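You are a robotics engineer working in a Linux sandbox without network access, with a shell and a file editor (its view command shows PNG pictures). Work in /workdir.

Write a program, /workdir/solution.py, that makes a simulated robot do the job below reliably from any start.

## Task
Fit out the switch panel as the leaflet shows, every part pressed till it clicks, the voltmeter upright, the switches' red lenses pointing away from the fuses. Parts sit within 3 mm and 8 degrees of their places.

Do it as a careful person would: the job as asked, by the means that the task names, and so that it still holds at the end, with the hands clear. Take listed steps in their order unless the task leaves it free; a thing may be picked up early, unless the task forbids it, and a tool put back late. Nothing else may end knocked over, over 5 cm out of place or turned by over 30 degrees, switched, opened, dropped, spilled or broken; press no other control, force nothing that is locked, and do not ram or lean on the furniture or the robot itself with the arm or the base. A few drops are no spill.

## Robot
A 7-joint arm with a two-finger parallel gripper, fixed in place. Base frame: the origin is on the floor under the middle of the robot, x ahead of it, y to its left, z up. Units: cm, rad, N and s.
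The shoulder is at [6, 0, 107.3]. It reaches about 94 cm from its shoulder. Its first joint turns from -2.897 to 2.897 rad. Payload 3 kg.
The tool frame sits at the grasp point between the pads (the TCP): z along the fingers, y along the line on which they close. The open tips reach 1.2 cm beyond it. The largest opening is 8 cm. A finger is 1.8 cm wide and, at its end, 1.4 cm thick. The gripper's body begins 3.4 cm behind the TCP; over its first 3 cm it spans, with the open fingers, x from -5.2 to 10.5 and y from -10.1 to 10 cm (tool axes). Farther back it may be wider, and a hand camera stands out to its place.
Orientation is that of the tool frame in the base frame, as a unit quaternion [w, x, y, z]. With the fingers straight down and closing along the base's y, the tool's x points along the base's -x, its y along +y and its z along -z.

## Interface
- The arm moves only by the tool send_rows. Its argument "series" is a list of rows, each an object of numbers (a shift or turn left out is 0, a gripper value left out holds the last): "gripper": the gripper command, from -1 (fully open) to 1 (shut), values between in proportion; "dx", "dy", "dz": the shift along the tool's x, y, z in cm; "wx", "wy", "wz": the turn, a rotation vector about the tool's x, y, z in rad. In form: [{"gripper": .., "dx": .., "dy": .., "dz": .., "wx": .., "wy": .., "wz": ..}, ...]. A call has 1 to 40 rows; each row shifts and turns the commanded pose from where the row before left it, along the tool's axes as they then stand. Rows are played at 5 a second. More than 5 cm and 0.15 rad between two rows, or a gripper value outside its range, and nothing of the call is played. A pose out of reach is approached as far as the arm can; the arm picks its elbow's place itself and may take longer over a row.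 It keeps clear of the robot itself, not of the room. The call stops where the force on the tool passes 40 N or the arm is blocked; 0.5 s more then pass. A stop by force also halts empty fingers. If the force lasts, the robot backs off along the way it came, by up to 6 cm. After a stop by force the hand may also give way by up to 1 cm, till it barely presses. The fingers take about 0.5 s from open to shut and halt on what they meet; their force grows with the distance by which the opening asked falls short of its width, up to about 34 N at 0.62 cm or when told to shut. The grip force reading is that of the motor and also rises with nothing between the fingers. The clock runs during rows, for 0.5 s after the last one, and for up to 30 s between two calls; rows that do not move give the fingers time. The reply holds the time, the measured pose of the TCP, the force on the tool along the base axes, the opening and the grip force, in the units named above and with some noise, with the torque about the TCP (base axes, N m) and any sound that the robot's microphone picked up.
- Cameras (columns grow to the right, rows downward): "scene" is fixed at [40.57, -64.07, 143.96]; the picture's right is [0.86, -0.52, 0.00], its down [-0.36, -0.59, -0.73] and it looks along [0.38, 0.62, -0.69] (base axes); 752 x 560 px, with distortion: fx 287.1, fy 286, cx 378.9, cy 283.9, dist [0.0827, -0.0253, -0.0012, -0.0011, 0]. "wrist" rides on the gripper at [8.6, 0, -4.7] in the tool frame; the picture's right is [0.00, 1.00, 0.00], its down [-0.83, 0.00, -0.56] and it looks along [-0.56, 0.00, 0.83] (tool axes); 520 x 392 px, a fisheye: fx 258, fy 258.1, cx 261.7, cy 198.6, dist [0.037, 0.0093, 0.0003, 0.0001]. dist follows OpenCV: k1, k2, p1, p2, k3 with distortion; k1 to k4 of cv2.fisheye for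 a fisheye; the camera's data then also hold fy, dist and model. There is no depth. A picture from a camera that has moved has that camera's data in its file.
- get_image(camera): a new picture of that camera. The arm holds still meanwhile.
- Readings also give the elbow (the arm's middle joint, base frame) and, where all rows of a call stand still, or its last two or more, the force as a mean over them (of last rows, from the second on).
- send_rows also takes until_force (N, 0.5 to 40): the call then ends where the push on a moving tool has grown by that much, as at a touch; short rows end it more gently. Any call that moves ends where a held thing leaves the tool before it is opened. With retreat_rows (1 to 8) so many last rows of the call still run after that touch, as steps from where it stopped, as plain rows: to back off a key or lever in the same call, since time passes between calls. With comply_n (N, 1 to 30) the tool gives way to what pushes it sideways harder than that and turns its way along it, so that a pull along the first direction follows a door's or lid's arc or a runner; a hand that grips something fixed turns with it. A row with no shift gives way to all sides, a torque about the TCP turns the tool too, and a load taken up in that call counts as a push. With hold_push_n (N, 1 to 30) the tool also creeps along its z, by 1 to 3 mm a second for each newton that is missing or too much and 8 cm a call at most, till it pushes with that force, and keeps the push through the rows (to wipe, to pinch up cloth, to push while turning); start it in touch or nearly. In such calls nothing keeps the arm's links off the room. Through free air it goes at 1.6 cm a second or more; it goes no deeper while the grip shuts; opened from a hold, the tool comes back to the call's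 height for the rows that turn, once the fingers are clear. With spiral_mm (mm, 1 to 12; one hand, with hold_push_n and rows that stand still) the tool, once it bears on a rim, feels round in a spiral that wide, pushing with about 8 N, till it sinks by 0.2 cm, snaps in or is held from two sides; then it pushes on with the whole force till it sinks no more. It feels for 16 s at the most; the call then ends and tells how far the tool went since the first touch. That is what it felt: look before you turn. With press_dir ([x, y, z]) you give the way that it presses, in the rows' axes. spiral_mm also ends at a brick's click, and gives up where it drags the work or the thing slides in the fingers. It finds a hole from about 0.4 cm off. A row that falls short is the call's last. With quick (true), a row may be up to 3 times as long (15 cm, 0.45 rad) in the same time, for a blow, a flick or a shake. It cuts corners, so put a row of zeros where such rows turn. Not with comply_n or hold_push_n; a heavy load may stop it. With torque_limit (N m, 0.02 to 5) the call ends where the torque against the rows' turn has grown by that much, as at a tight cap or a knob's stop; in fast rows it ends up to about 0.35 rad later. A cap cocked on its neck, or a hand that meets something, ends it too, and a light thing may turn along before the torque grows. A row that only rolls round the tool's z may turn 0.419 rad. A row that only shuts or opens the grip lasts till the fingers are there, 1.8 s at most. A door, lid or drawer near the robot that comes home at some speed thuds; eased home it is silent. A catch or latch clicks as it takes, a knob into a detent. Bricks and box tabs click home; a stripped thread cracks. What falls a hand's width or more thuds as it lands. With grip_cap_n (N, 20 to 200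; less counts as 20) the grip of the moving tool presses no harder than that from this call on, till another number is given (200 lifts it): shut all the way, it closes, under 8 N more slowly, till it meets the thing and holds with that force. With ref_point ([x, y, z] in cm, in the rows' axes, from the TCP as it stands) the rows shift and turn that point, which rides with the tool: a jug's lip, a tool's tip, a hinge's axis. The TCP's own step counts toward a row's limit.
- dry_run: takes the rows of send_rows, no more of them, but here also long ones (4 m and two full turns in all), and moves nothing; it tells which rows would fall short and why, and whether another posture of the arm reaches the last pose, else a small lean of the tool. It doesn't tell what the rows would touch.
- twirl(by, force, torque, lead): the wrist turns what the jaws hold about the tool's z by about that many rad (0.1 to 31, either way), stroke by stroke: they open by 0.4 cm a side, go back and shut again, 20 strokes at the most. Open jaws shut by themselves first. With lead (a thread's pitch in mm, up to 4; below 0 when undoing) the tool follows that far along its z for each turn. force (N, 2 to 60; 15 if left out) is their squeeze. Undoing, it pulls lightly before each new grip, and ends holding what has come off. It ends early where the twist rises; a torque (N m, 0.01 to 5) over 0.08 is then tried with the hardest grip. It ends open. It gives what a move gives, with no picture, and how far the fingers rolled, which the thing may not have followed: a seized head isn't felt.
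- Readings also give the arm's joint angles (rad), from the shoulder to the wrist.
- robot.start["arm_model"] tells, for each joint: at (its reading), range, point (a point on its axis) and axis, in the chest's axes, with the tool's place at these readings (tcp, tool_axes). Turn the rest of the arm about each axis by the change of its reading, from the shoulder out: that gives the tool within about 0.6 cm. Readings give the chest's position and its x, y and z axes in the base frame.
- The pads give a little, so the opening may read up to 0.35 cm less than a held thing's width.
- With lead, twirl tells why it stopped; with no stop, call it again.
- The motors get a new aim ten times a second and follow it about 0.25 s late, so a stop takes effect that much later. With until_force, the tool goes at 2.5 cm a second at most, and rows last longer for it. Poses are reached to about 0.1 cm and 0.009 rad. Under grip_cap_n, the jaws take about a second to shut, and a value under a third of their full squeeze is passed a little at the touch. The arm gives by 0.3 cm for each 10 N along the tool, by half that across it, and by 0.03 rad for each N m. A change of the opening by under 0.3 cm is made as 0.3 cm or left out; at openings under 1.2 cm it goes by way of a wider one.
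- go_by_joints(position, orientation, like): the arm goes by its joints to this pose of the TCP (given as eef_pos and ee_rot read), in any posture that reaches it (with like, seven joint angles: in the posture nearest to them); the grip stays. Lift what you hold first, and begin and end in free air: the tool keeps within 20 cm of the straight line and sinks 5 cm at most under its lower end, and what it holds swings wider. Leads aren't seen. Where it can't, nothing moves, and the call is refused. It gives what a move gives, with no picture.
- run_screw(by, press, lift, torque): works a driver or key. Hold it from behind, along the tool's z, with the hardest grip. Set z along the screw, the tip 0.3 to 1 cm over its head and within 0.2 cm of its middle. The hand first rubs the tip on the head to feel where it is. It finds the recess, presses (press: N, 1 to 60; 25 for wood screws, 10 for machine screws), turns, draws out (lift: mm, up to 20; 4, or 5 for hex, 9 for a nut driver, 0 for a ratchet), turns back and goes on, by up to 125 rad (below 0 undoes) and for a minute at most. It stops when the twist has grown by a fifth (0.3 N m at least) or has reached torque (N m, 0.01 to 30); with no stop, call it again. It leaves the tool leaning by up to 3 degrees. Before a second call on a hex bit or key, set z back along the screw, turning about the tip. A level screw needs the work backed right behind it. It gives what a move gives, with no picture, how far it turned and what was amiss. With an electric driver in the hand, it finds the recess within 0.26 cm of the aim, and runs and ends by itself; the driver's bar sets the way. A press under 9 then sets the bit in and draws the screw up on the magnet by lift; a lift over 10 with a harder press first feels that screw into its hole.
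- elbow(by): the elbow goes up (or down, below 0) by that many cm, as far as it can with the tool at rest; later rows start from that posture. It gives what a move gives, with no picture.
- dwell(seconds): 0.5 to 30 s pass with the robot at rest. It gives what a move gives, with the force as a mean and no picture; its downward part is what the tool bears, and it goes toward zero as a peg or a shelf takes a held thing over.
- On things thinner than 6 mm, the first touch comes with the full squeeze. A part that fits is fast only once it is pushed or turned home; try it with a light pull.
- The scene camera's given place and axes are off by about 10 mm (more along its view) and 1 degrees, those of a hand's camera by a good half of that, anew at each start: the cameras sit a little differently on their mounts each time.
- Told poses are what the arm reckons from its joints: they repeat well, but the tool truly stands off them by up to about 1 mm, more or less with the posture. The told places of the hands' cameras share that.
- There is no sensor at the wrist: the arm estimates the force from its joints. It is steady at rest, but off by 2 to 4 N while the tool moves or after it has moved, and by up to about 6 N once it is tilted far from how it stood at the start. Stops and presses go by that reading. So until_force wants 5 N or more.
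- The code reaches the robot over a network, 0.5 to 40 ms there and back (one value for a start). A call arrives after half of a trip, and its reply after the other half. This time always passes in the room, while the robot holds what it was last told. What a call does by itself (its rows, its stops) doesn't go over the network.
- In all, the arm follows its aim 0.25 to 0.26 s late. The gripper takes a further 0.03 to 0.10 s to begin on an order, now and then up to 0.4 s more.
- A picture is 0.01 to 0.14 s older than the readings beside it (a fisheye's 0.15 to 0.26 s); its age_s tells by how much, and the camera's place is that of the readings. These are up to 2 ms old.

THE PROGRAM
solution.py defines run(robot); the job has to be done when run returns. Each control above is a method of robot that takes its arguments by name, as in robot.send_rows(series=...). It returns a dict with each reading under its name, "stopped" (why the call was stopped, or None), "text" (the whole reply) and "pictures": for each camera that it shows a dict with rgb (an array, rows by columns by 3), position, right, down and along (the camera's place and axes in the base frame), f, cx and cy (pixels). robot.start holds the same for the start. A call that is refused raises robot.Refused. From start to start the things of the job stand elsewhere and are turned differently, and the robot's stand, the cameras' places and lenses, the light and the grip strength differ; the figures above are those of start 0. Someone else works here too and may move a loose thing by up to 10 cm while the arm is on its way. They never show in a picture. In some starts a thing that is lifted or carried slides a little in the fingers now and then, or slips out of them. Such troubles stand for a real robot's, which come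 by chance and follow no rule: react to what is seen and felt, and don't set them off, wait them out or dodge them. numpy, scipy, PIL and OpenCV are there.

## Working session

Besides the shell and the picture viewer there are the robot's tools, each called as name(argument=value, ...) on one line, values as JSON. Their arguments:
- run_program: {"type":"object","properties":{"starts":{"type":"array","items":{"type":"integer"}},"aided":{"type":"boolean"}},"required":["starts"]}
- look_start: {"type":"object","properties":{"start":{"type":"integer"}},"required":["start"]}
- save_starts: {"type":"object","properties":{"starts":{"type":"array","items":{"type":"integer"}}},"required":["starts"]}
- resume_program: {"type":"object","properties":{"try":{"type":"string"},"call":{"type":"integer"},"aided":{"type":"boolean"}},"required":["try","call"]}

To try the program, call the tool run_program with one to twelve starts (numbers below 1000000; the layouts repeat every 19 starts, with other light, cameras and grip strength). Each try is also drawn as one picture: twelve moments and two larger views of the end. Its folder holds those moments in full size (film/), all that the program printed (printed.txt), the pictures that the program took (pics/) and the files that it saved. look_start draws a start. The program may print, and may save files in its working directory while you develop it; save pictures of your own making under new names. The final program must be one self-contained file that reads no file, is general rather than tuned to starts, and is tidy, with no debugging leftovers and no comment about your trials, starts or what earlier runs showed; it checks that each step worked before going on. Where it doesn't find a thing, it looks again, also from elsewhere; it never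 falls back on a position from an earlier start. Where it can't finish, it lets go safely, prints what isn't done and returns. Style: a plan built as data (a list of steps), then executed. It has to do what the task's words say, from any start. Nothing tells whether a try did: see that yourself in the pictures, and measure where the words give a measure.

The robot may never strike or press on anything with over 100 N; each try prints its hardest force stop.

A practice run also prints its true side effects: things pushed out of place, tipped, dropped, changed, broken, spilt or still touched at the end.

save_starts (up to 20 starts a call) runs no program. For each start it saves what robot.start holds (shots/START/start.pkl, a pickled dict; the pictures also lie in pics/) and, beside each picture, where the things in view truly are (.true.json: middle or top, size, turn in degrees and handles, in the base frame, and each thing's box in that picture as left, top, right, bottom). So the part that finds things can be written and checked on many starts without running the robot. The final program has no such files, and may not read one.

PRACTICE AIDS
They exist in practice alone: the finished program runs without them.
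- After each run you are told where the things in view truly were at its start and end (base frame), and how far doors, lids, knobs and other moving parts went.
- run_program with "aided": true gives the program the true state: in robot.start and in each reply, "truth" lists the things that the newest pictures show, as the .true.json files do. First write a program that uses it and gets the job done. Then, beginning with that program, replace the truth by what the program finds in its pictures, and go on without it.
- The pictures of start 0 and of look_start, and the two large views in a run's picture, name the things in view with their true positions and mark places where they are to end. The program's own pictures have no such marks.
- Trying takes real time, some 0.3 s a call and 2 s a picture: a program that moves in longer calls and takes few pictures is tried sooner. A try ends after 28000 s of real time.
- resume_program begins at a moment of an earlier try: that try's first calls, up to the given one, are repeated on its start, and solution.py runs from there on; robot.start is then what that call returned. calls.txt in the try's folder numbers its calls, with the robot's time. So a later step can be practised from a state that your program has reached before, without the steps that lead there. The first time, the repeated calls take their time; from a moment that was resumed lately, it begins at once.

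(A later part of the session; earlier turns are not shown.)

View /tmp/sc0.png

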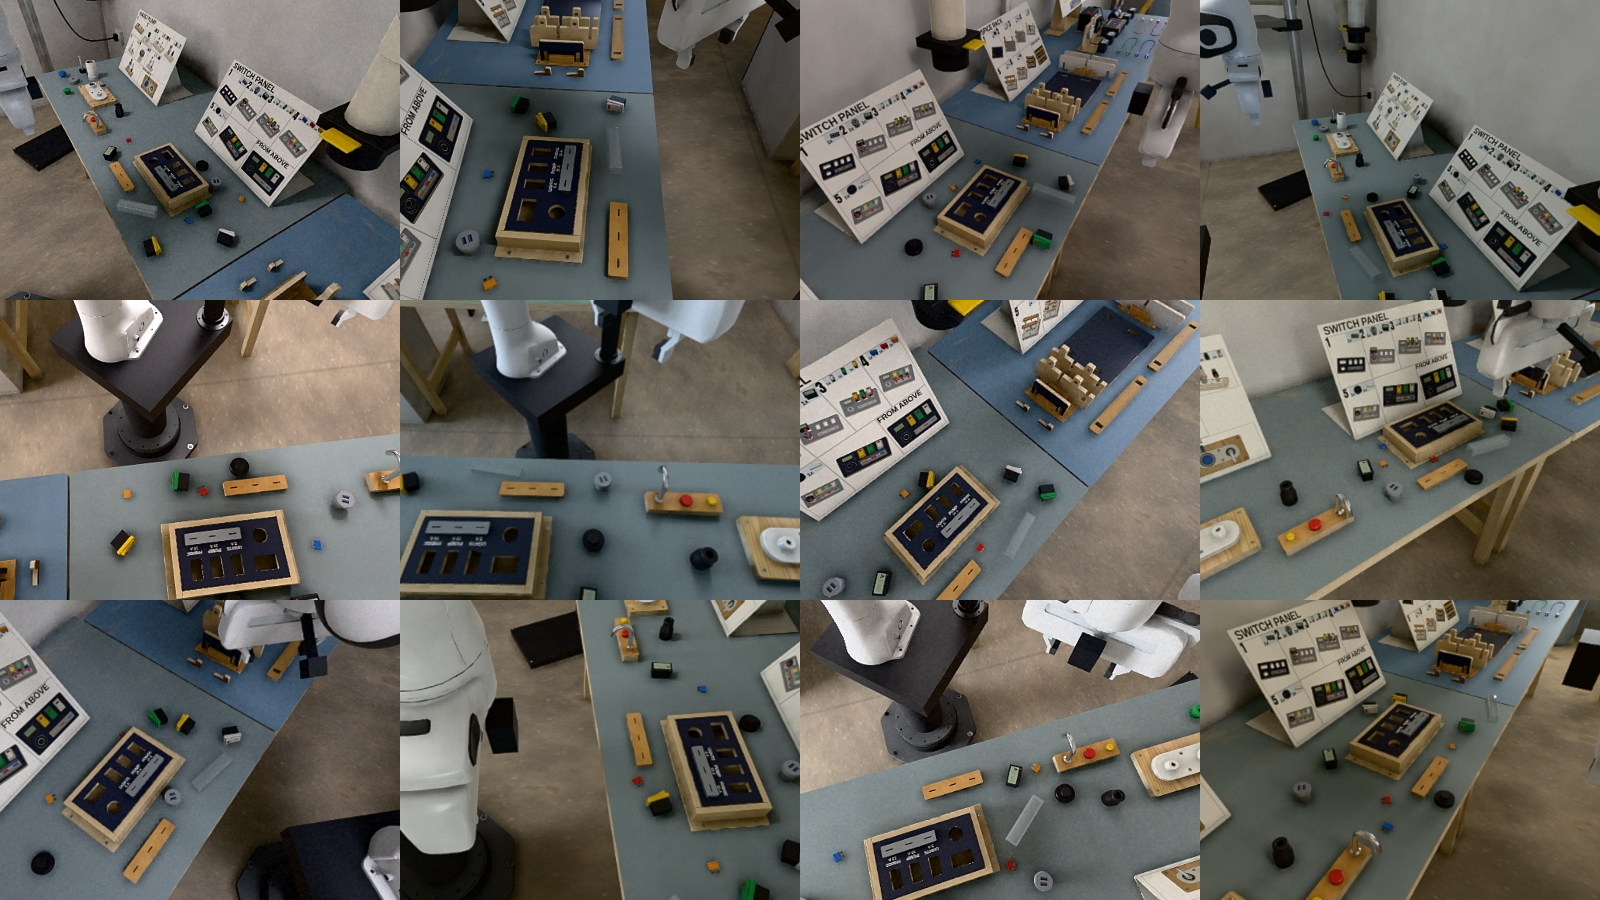

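View /tmp/wr0.png

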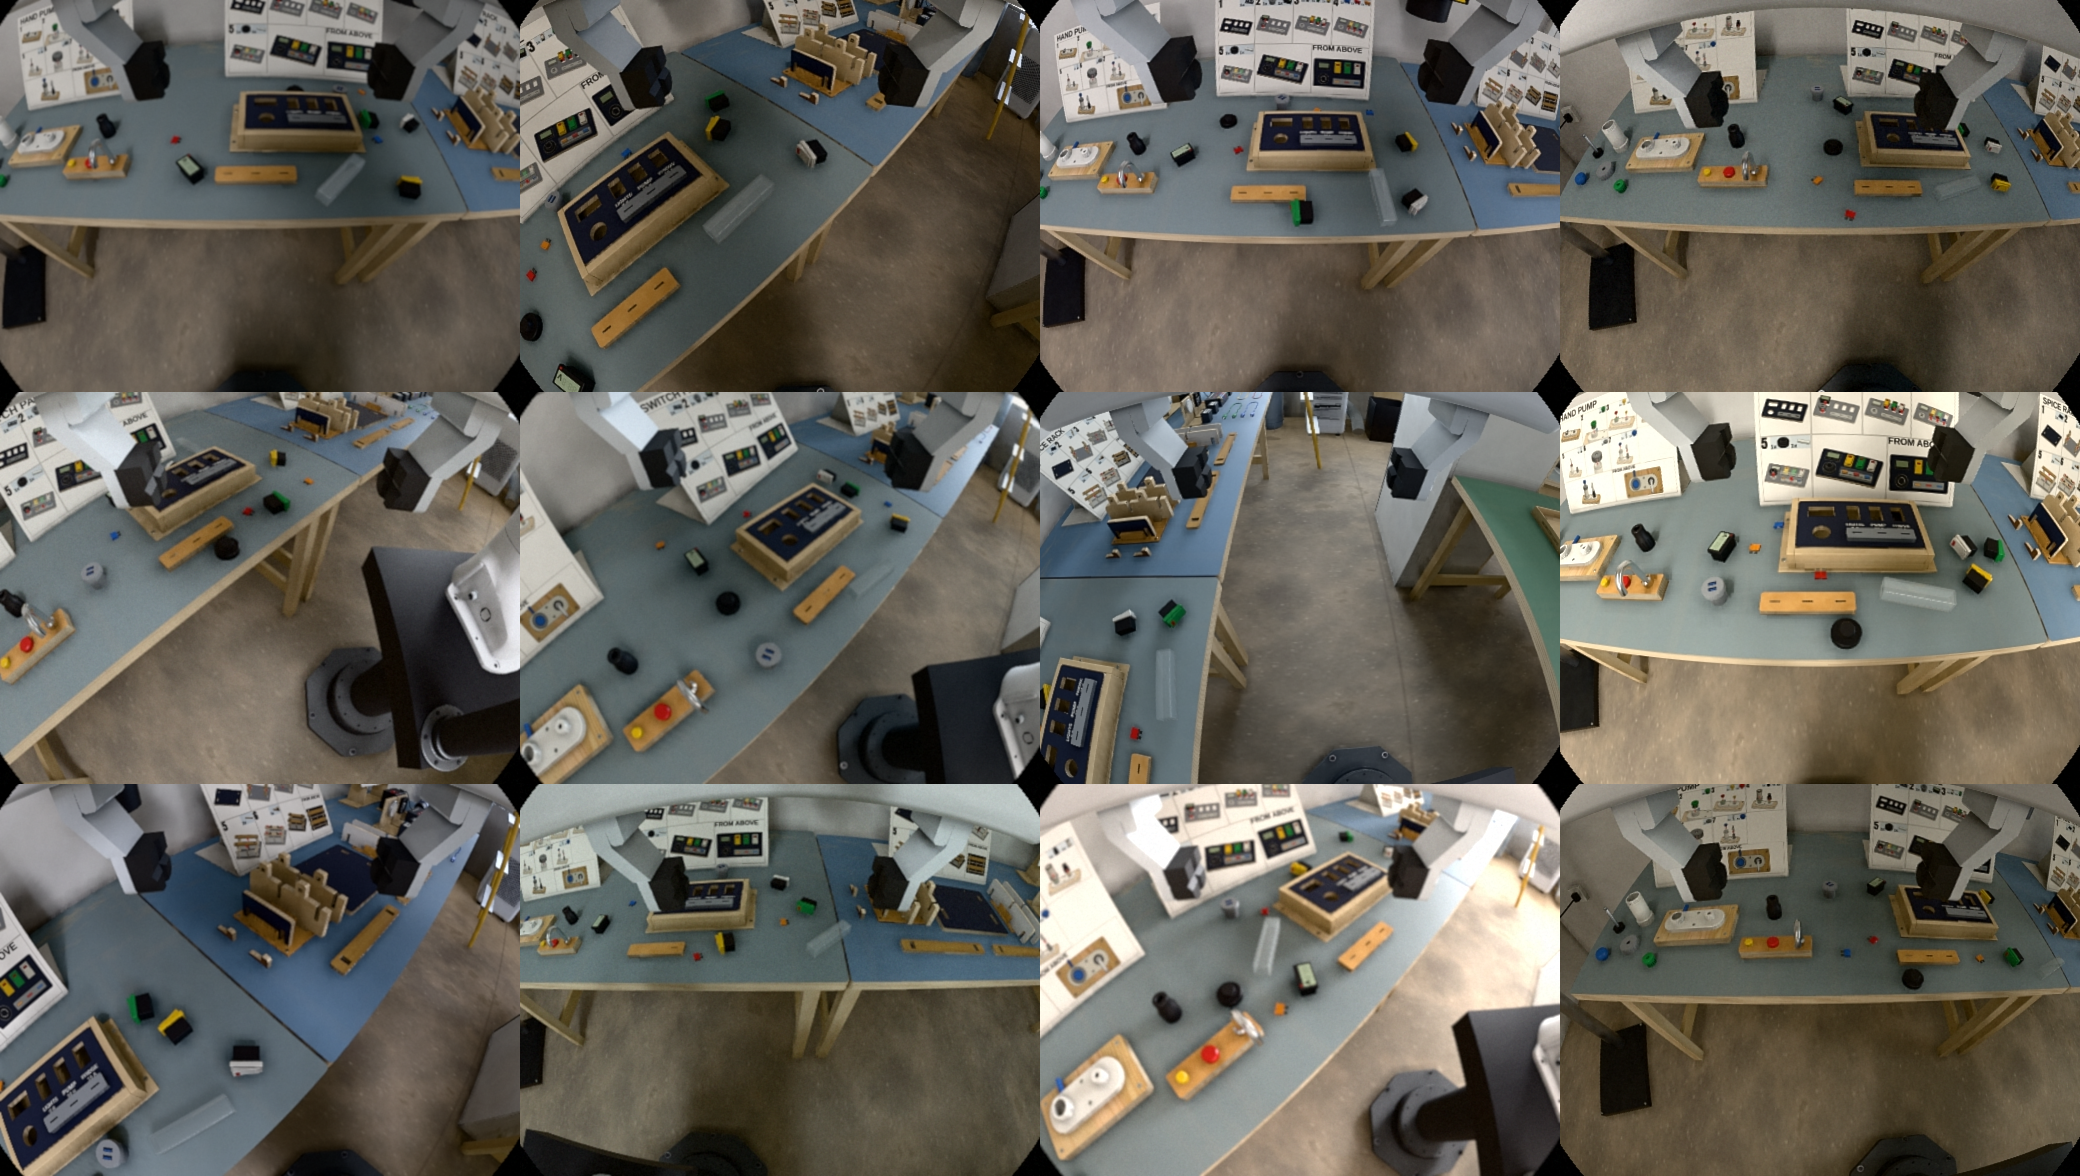

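```bash
mkdir -p /workdir/dev && cd /workdir/dev && cat > base.py <<'EOF'
import math, time
import numpy as np
import cv2
from scipy.spatial.transform import Rotation as Rot

def quat_R(q): return Rot.from_quat([q[1],q[2],q[3],q[0]]).as_matrix()
def R_quat(R):
    x,y,z,w=Rot.from_matrix(R).as_quat(); return [w,x,y,z]
def Rz(a): return Rot.from_rotvec([0,0,a]).as_matrix()
def Ry(a): return Rot.from_rotvec([0,a,0]).as_matrix()
def Rx(a): return Rot.from_rotvec([a,0,0]).as_matrix()
DOWN=np.diag([-1.,1,-1])
def tool(yaw,pitch=0.):
    "fingers lean toward heading yaw by pitch"
    return Rz(yaw)@Ry(-pitch)@DOWN
class Arm:
    def __init__(s,robot):
        s.r=robot; s.take(robot.start)
    def take(s,o):
        s.o=o; s.p=np.array(o['eef_pos'],float); s.R=quat_R(o['ee_rot']); return o
    def rows(s,poses,step=4.5,turn=0.14):
        p,R=s.p,s.R; out=[]
        for p1,R1 in poses:
            p1=np.array(p1,float)
            rv=Rot.from_matrix(R.T@R1).as_rotvec()
            n=max(1,int(math.ceil(max(np.linalg.norm(p1-p)/step,np.linalg.norm(rv)/turn))))
            d=(p1-p)/n; dR=Rot.from_rotvec(rv/n).as_matrix()
            for i in range(n):
                l=R.T@d
                out.append(dict(dx=l[0],dy=l[1],dz=l[2],wx=rv[0]/n,wy=rv[1]/n,wz=rv[2]/n))
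                R=R@dR
            p=p1
        return [{k:float(v) for k,v in r.items()} for r in out]
    def move(s,p,R=None,step=4.5,**kw):
        rows=s.rows([(p,s.R if R is None else R)],step)
        for i in range(0,len(rows),40):
            o=s.take(s.r.send_rows(series=rows[i:i+40],**kw))
            if o['stopped']: print('STOP',o['stopped']); break
        return o
    def grip(s,w,**kw):
        return s.take(s.r.send_rows(series=[dict(gripper=float(np.clip(1-w/4,-1,1)))]*3,**kw))
    def pic(s,c='wrist'):
        return s.r.get_image(camera=c)['pictures'][c]
CAM=np.array([8.6,0,-4.7])
def cam_pose(target,dist,yaw,elev):
    "camera looks at target from dist, heading yaw, looking down by elev"
    R=tool(yaw,math.pi/2-elev-math.radians(34.2))
    a=R@np.array([-0.5624,0,0.8269])
    return np.array(target)-dist*a-R@CAM,R
EOF
cat > e1.py <<'EOF'
def run(robot):
    a=Arm(robot)
    r=math.radians
    a.move([55,-8,105],tool(0)); a.pic()
    print(a.o['text'])
    for y in (-8,0,-16):
        o=a.move(*cam_pose([99,y,90],27,0,r(35))); print(o['eef_pos'],o['joint angles']); a.pic()
    o=a.move(*cam_pose([72,-8,78],24,0,r(75))); print(o['eef_pos'],o['joint angles']); a.pic()
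    o=a.move(*cam_pose([72,-8,78],17,0,r(90))); print(o['eef_pos'],o['joint angles']); a.pic()
    print(o.keys())
    print(robot.get_image(camera='scene')['text'])
EOF
cat base.py e1.py > ../solution.py
```

```text
(no output)
```

run_program(starts=[0], aided=true)

```text
start 0: the program ran to its end; ended at 9 s after 13 calls; force stops 0; side effects: none; picture: runs/003_start0/film.png
truly, at the start (base frame, cm): battery voltmeter middle [59.3, 11.9, 75.4], turned 42.0 degrees; round charger middle [82.1, -19.3, 75.7], turned 61.0 degrees; yellow rocker switch middle [55.4, -27.6, 75.2], turned 167.0 degrees; green rocker switch middle [73.7, -24.6, 75.2], turned -94.0 degrees; white rocker switch middle [73.6, -35.2, 75.2], turned -147.0 degrees; orange blade fuse middle [86.4, -27.3, 74.3], turned -141.0 degrees; red blade fuse middle [68.2, 16.6, 74.3], turned 170.0 degrees; blue blade fuse middle [68.2, -25.1, 74.3], turned 25.0 degrees; clear fuse cover middle [57.2, -14.4, 75.2], turned -46.0 degrees; black dust cap middle [84.1, -9.0, 75.0], turned 6.0 degrees; swivel spout middle [58.7, 27.5, 79.3], turned -90.0 degrees; switch panel fascia middle [72.0, -8.0, 78.2], turned -90.0 degrees
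truly, at the end (base frame, cm): battery voltmeter middle [59.3, 11.9, 75.4], turned 42.0 degrees; round charger middle [82.1, -19.3, 75.7], turned 61.0 degrees; yellow rocker switch middle [55.4, -27.6, 75.2], turned 167.0 degrees; green rocker switch middle [73.7, -24.6, 75.2], turned -94.0 degrees; white rocker switch middle [73.6, -35.2, 75.2], turned -147.0 degrees; orange blade fuse middle [86.4, -27.3, 74.3], turned -141.0 degrees; red blade fuse middle [68.2, 16.6, 74.3], turned 170.0 degrees; blue blade fuse middle [68.2, -25.1, 74.3], turned 25.0 degrees; clear fuse cover middle [57.2, -14.4, 75.2], turned -46.0 degrees; black dust cap middle [84.1, -9.0, 75.0], turned 6.0 degrees; switch panel fascia middle [72.0, -8.0, 78.2], turned -90.0 degrees; leaflet middle [101.5, -12.9, 87.3], turned -92.0 degrees; swivel spout middle [58.7, 27.5, 79.3], turned -90.0 degrees; walnut wedge middle [79.7, -47.5, 75.1], turned 0.0 degrees; walnut wedge middle [70.7, -47.5, 75.1], turned 0.0 degrees; black riser middle [72.0, 34.0, 76.6], turned -90.0 degrees
time: 1.4
eef_pos: [55.05, -7.95, 105.01]
ee_rot: [-0.003, -0.001, 1.0, 0.0]
contact_force: [-0.5, -1.0, 0.7]
moment: [0.12, -0.14, 0.05]
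width: 7.99
gripper_force: 0.1
joint angles: [0.042, -0.127, -0.197, 2.271, -0.03, 1.002, -0.14]
elbow: [10.09, -1.52, 139.71]
joints allow a turn about the tool's z of: [2.269, -3.491]
chest position: [0.02, -0.01, 107.28]
chest axes: [[1.0, 0.0, 0.0], [0.0, 1.0, 0.0001], [0.0, -0.0001, 1.0]]
[86.54, -8.03, 104.2] [-0.012, 0.698, -0.134, 1.237, 0.161, 0.853, -0.182]
[86.54, -0.1, 104.27] [0.099, 0.677, -0.141, 1.272, 0.113, 0.831, -0.058]
[86.61, -15.88, 104.13] [-0.138, 0.757, -0.108, 1.134, 0.194, 0.901, -0.304]
[72.45, -7.93, 93.87] [-0.009, 0.73, -0.145, 1.292, 0.058, 1.457, -0.143]
[74.96, -7.94, 88.86] [-0.059, 1.218, -0.126, 0.55, 0.058, 1.883, -0.127]
dict_keys(['stopped', 'text', 'time', 'eef_pos', 'ee_rot', 'contact_force', 'moment', 'width', 'gripper_force', 'joint angles', 'elbow', 'out of reach, approached as far as the arm can', "joints allow a turn about the tool's z of", 'chest position', 'chest axes', 'truth', 'pictures'])
taken
```

```bash
cd /workdir; ls -R runs/003_start0; cat runs/003_start0/calls.txt; cat > dev/mont.py <<'EOF'
import sys,glob
from PIL import Image,ImageDraw
def mont(files,out,cols=3,scale=1,rot=True):
    ims=[]
    for f in files:
        im=Image.open(f).convert('RGB')
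        if rot and 'wrist' in f: im=im.rotate(180)
        im=im.resize((int(im.width*scale),int(im.height*scale)),Image.LANCZOS)
        ImageDraw.Draw(im).text((3,3),f.split('/')[-1],fill=(255,255,0))
        ims.append(im)
    w=max(i.width for i in ims);h=max(i.height for i in ims)
    W=Image.new('RGB',(w*min(cols,len(ims)),h*((len(ims)+cols-1)//cols)))
    for k,i in enumerate(ims): W.paste(i,(w*(k%cols),h*(k//cols)))
    W.save(out)
if __name__=='__main__':
    mont(sys.argv[4:],sys.argv[1],int(sys.argv[2]),float(sys.argv[3]))
EOF
python3 dev/mont.py /tmp/m.png 2 2 $(ls runs/003_start0/pics/*wrist.png | tail -5 | head -4)
```

```text
runs/003_start0:
calls.txt
film
film.png
pics
printed.txt
solution.py

runs/003_start0/film:
00_0s.png
01_0s.png
02_6s.png
03_6s.png
04_6s.png
05_6s.png
06_9s.png
07_9s.png
08_9s.png
09_9s.png
10_9s.png
11_9s.png

runs/003_start0/pics:
000_scene.json
000_scene.png
000_wrist.json
000_wrist.png
002_wrist.json
002_wrist.png
004_wrist.json
004_wrist.png
006_wrist.json
006_wrist.png
009_wrist.json
009_wrist.png
011_wrist.json
011_wrist.png
013_wrist.json
013_wrist.png
014_scene.json
014_scene.png
1 1.4 s send_rows
2 1.4 s get_image
3 3.7 s send_rows
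4 3.7 s get_image
5 4.7 s send_rows
6 4.7 s get_image
7 6.0 s send_rows
8 6.1 s get_image
9 8.0 s send_rows
10 8.0 s get_image
11 9.3 s send_rows
12 9.3 s get_image
13 9.4 s get_image
```

View /tmp/m.png

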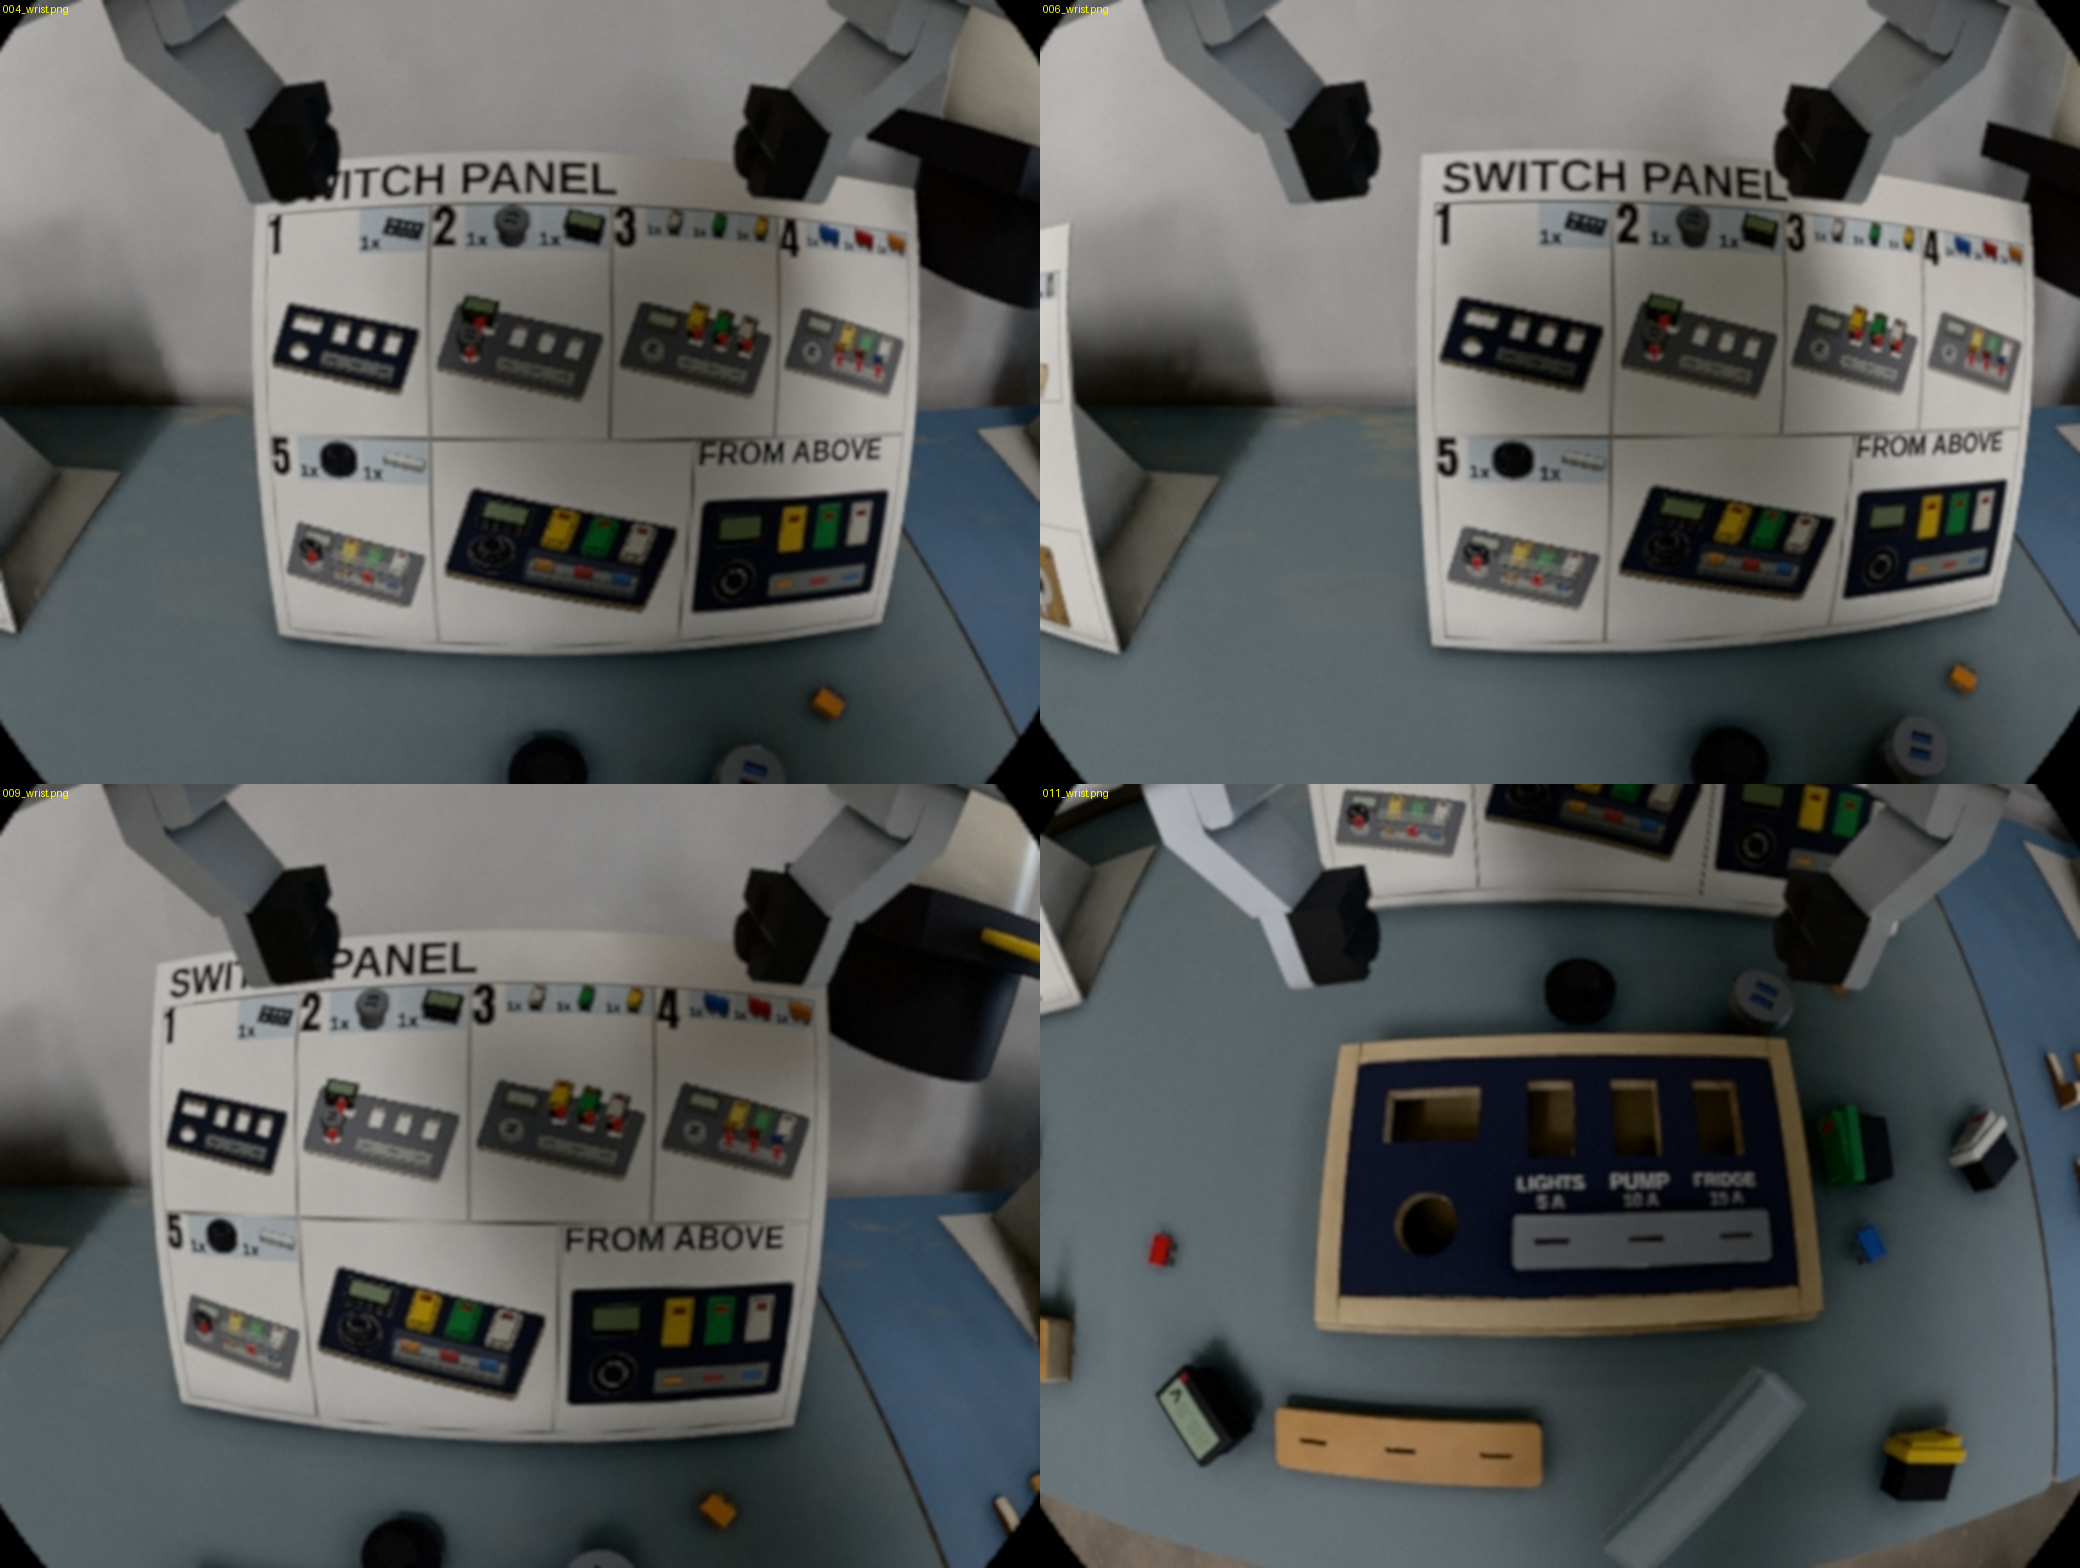

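View /workdir/runs/003_start0/film.png

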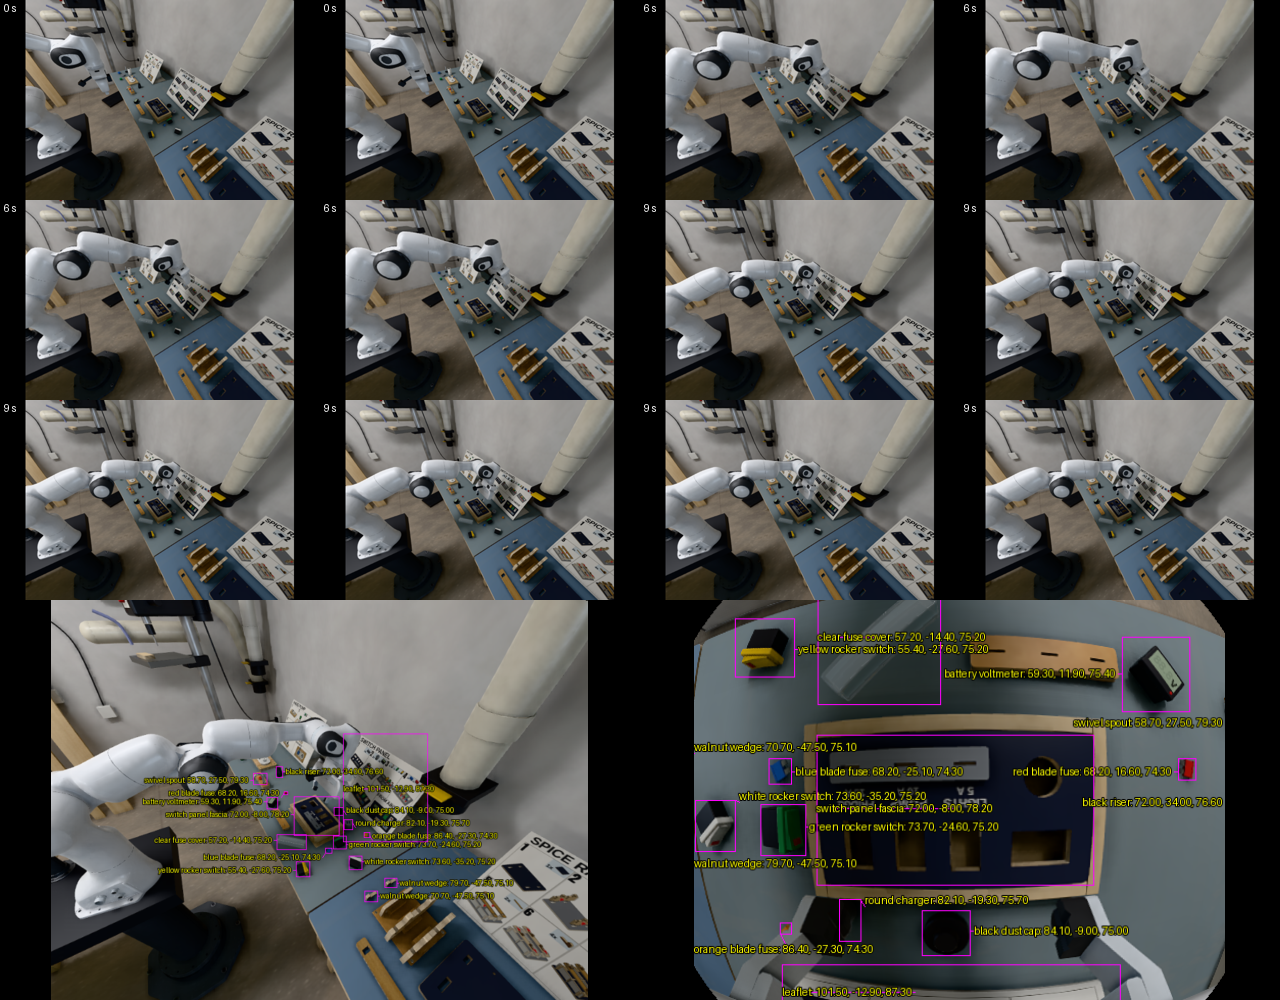

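```bash
cd /workdir; python3 -c "
from PIL import Image
print(Image.open('runs/003_start0/film/11_9s.png').size)"; cat runs/003_start0/pics/013_wrist.json
```

```text
(640, 400)
{"position": [69.79, -8.02, 97.2], "right": [0.0033, 1.0, 0.0003], "down": [0.996, -0.0033, 0.0897], "along": [0.0897, -0.0, -0.996], "f": 258.0, "cx": 261.7, "cy": 198.6, "fy": 258.1, "dist": [0.037, 0.0093, 0.0003, 0.0001], "model": "fisheye", "age_s": 0.207}
```

```bash
cd /workdir/dev && cat > e2.py <<'EOF'
def run(robot):
    a=Arm(robot)
    r=math.radians
    def show(tag,o): print(tag,o['eef_pos'],o['joint angles'],o['stopped'],[k for k in o if 'reach' in k])
    c=np.array([40.57,-64.07,143.96]); al=np.array([0.3753,0.6211,-0.688])
    p=c+36*al
    hd=math.atan2(al[1],al[0])
    a.move([50,-25,115],tool(0))
    for yaw in (hd-math.pi/2,hd,hd-math.pi):
        show('g',a.move(p+[0,0,4],tool(yaw))); a.pic('scene')
    a.move(p+[0,0,4],tool(hd-math.pi/2))
    a.grip(0); a.pic('scene'); a.pic(); a.grip(2);a.pic(); a.grip(4.4); a.pic(); a.grip(8)
    a.move([50,-25,100],tool(0))
    for name,t in (('yellow',[55.4,-27.6,75.2]),('cover',[57.2,-14.4,75.2]),('strip',[58.7,-1,75]),('volt',[59.3,11.9,76]),('red',[68.2,16.6,74.3])):
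        for yaw,el,d in ((0,70,15),(-70,55,15),(70,55,15)):
            a.move(a.p+[0,0,5])
            P,R=cam_pose(t,d,r(yaw),r(el))
            P[2]=max(P[2],81)
            a.move(P+[0,0,5],R)
            show(name,a.move(P,R)); a.pic()
EOF
cat base.py e2.py > ../solution.py
```

```text
(no output)
```

run_program(starts=[0])

```text
start 0: the program ran to its end; ended at 87 s after 77 calls; force stops 0; side effects: none; picture: runs/004_start0/film.png
truly, at the start (base frame, cm): battery voltmeter middle [59.3, 11.9, 75.4], turned 42.0 degrees; round charger middle [82.1, -19.3, 75.7], turned 61.0 degrees; yellow rocker switch middle [55.4, -27.6, 75.2], turned 167.0 degrees; green rocker switch middle [73.7, -24.6, 75.2], turned -94.0 degrees; white rocker switch middle [73.6, -35.2, 75.2], turned -147.0 degrees; orange blade fuse middle [86.4, -27.3, 74.3], turned -141.0 degrees; red blade fuse middle [68.2, 16.6, 74.3], turned 170.0 degrees; blue blade fuse middle [68.2, -25.1, 74.3], turned 25.0 degrees; clear fuse cover middle [57.2, -14.4, 75.2], turned -46.0 degrees; black dust cap middle [84.1, -9.0, 75.0], turned 6.0 degrees; swivel spout middle [58.7, 27.5, 79.3], turned -90.0 degrees; switch panel fascia middle [72.0, -8.0, 78.2], turned -90.0 degrees
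truly, at the end (base frame, cm): battery voltmeter middle [59.3, 11.9, 75.4], turned 42.0 degrees; round charger middle [82.1, -19.3, 75.7], turned 61.0 degrees; yellow rocker switch middle [53.6, -37.3, 75.2], turned 162.0 degrees; green rocker switch middle [73.7, -24.6, 75.2], turned -94.0 degrees; white rocker switch middle [73.6, -35.2, 75.2], turned -147.0 degrees; orange blade fuse middle [86.4, -27.3, 74.3], turned -141.0 degrees; red blade fuse middle [68.2, 16.6, 74.3], turned 170.0 degrees; blue blade fuse middle [68.2, -25.1, 74.3], turned 25.0 degrees; clear fuse cover middle [57.2, -14.4, 75.2], turned -46.0 degrees; black dust cap middle [84.1, -9.0, 75.0], turned 6.0 degrees; swivel spout middle [58.7, 27.5, 79.3], turned -90.0 degrees; black riser middle [72.0, 34.0, 76.6], turned -90.0 degrees; red inlet valve middle [61.0, 33.0, 76.0], turned -90.0 degrees; switch panel fascia middle [72.0, -8.0, 78.2], turned -90.0 degrees; leaflet middle [101.5, -12.9, 87.3], turned -92.0 degrees
g [53.97, -41.68, 123.27] [-0.265, 0.305, -0.565, 1.299, 0.164, 1.58, -0.262] None []
g [54.12, -41.76, 123.18] [-0.405, 0.288, -0.386, 1.297, 0.106, 1.571, -1.812] None []
g [54.08, -41.93, 123.1] [-1.424, 1.319, 2.199, 1.187, -1.545, 2.241, -3.643] None ['out of reach, approached as far as the arm can']
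yellow [54.07, -41.77, 123.31] [-1.421, 1.311, 2.194, 1.178, -1.539, 2.244, -3.639] None ['out of reach, approached as far as the arm can']
yellow [53.96, -41.74, 122.83] [-1.433, 1.321, 2.192, 1.199, -1.531, 2.238, -3.644] None ['out of reach, approached as far as the arm can']
yellow [55.46, -27.55, 82.86] [-1.758, 1.445, 1.428, 2.044, -1.51, 1.375, -0.951] None []
cover [59.29, -14.38, 82.58] [-1.379, 1.323, 1.37, 1.92, -1.288, 1.518, 0.466] None []
cover [57.22, -14.47, 82.88] [-1.56, 1.213, 1.34, 2.171, -1.4, 1.19, 1.758] None []
cover [57.17, -14.31, 82.87] [-1.595, 1.375, 1.408, 2.164, -1.485, 1.325, -0.679] None []
strip [60.75, -0.97, 82.42] [-1.143, 1.276, 1.332, 1.93, -1.204, 1.443, 0.674] None []
strip [58.64, -1.06, 82.74] [-1.286, 1.101, 1.288, 2.196, -1.332, 1.091, 2.004] None []
strip [58.81, -0.9, 82.71] [-1.34, 1.312, 1.379, 2.182, -1.452, 1.253, -0.417] None []
volt [61.34, 11.98, 83.46] [-0.88, 1.225, 1.302, 1.871, -1.108, 1.386, 0.843] None []
volt [59.26, 11.82, 83.73] [-0.82, 0.735, 1.033, 2.166, -0.962, 0.803, 2.077] None []
volt [59.3, 12.02, 83.73] [-0.949, 0.935, 1.189, 2.143, -1.136, 0.948, -0.298] None []
red [70.23, 16.58, 81.73] [-0.419, 1.087, 0.915, 1.445, -0.764, 1.272, 0.621] None []
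red [68.23, 16.57, 82.07] [-0.41, 0.826, 0.747, 1.792, -0.756, 0.84, 1.936] None []
red [68.25, 16.69, 82.06] [-0.641, 1.063, 1.059, 1.77, -1.091, 1.011, -0.361] None []
```

```bash
cd /workdir; ls runs/004_start0/pics/*.png | xargs -n1 basename | tr '\n' ' '; python3 dev/mont.py /tmp/m.png 2 1.3 $(ls runs/004_start0/pics/*scene.png | tail -4); python3 dev/mont.py /tmp/m2.png 4 1 $(ls runs/004_start0/pics/*wrist.png | tail -n +2 | sed '4,5d')
```

```text
000_scene.png 000_wrist.png 003_scene.png 005_scene.png 007_scene.png 010_scene.png 011_wrist.png 013_wrist.png 015_wrist.png 022_wrist.png 026_wrist.png 031_wrist.png 036_wrist.png 040_wrist.png 046_wrist.png 050_wrist.png 055_wrist.png 060_wrist.png 065_wrist.png 069_wrist.png 075_wrist.png 079_wrist.png 084_wrist.png 089_wrist.png 
```

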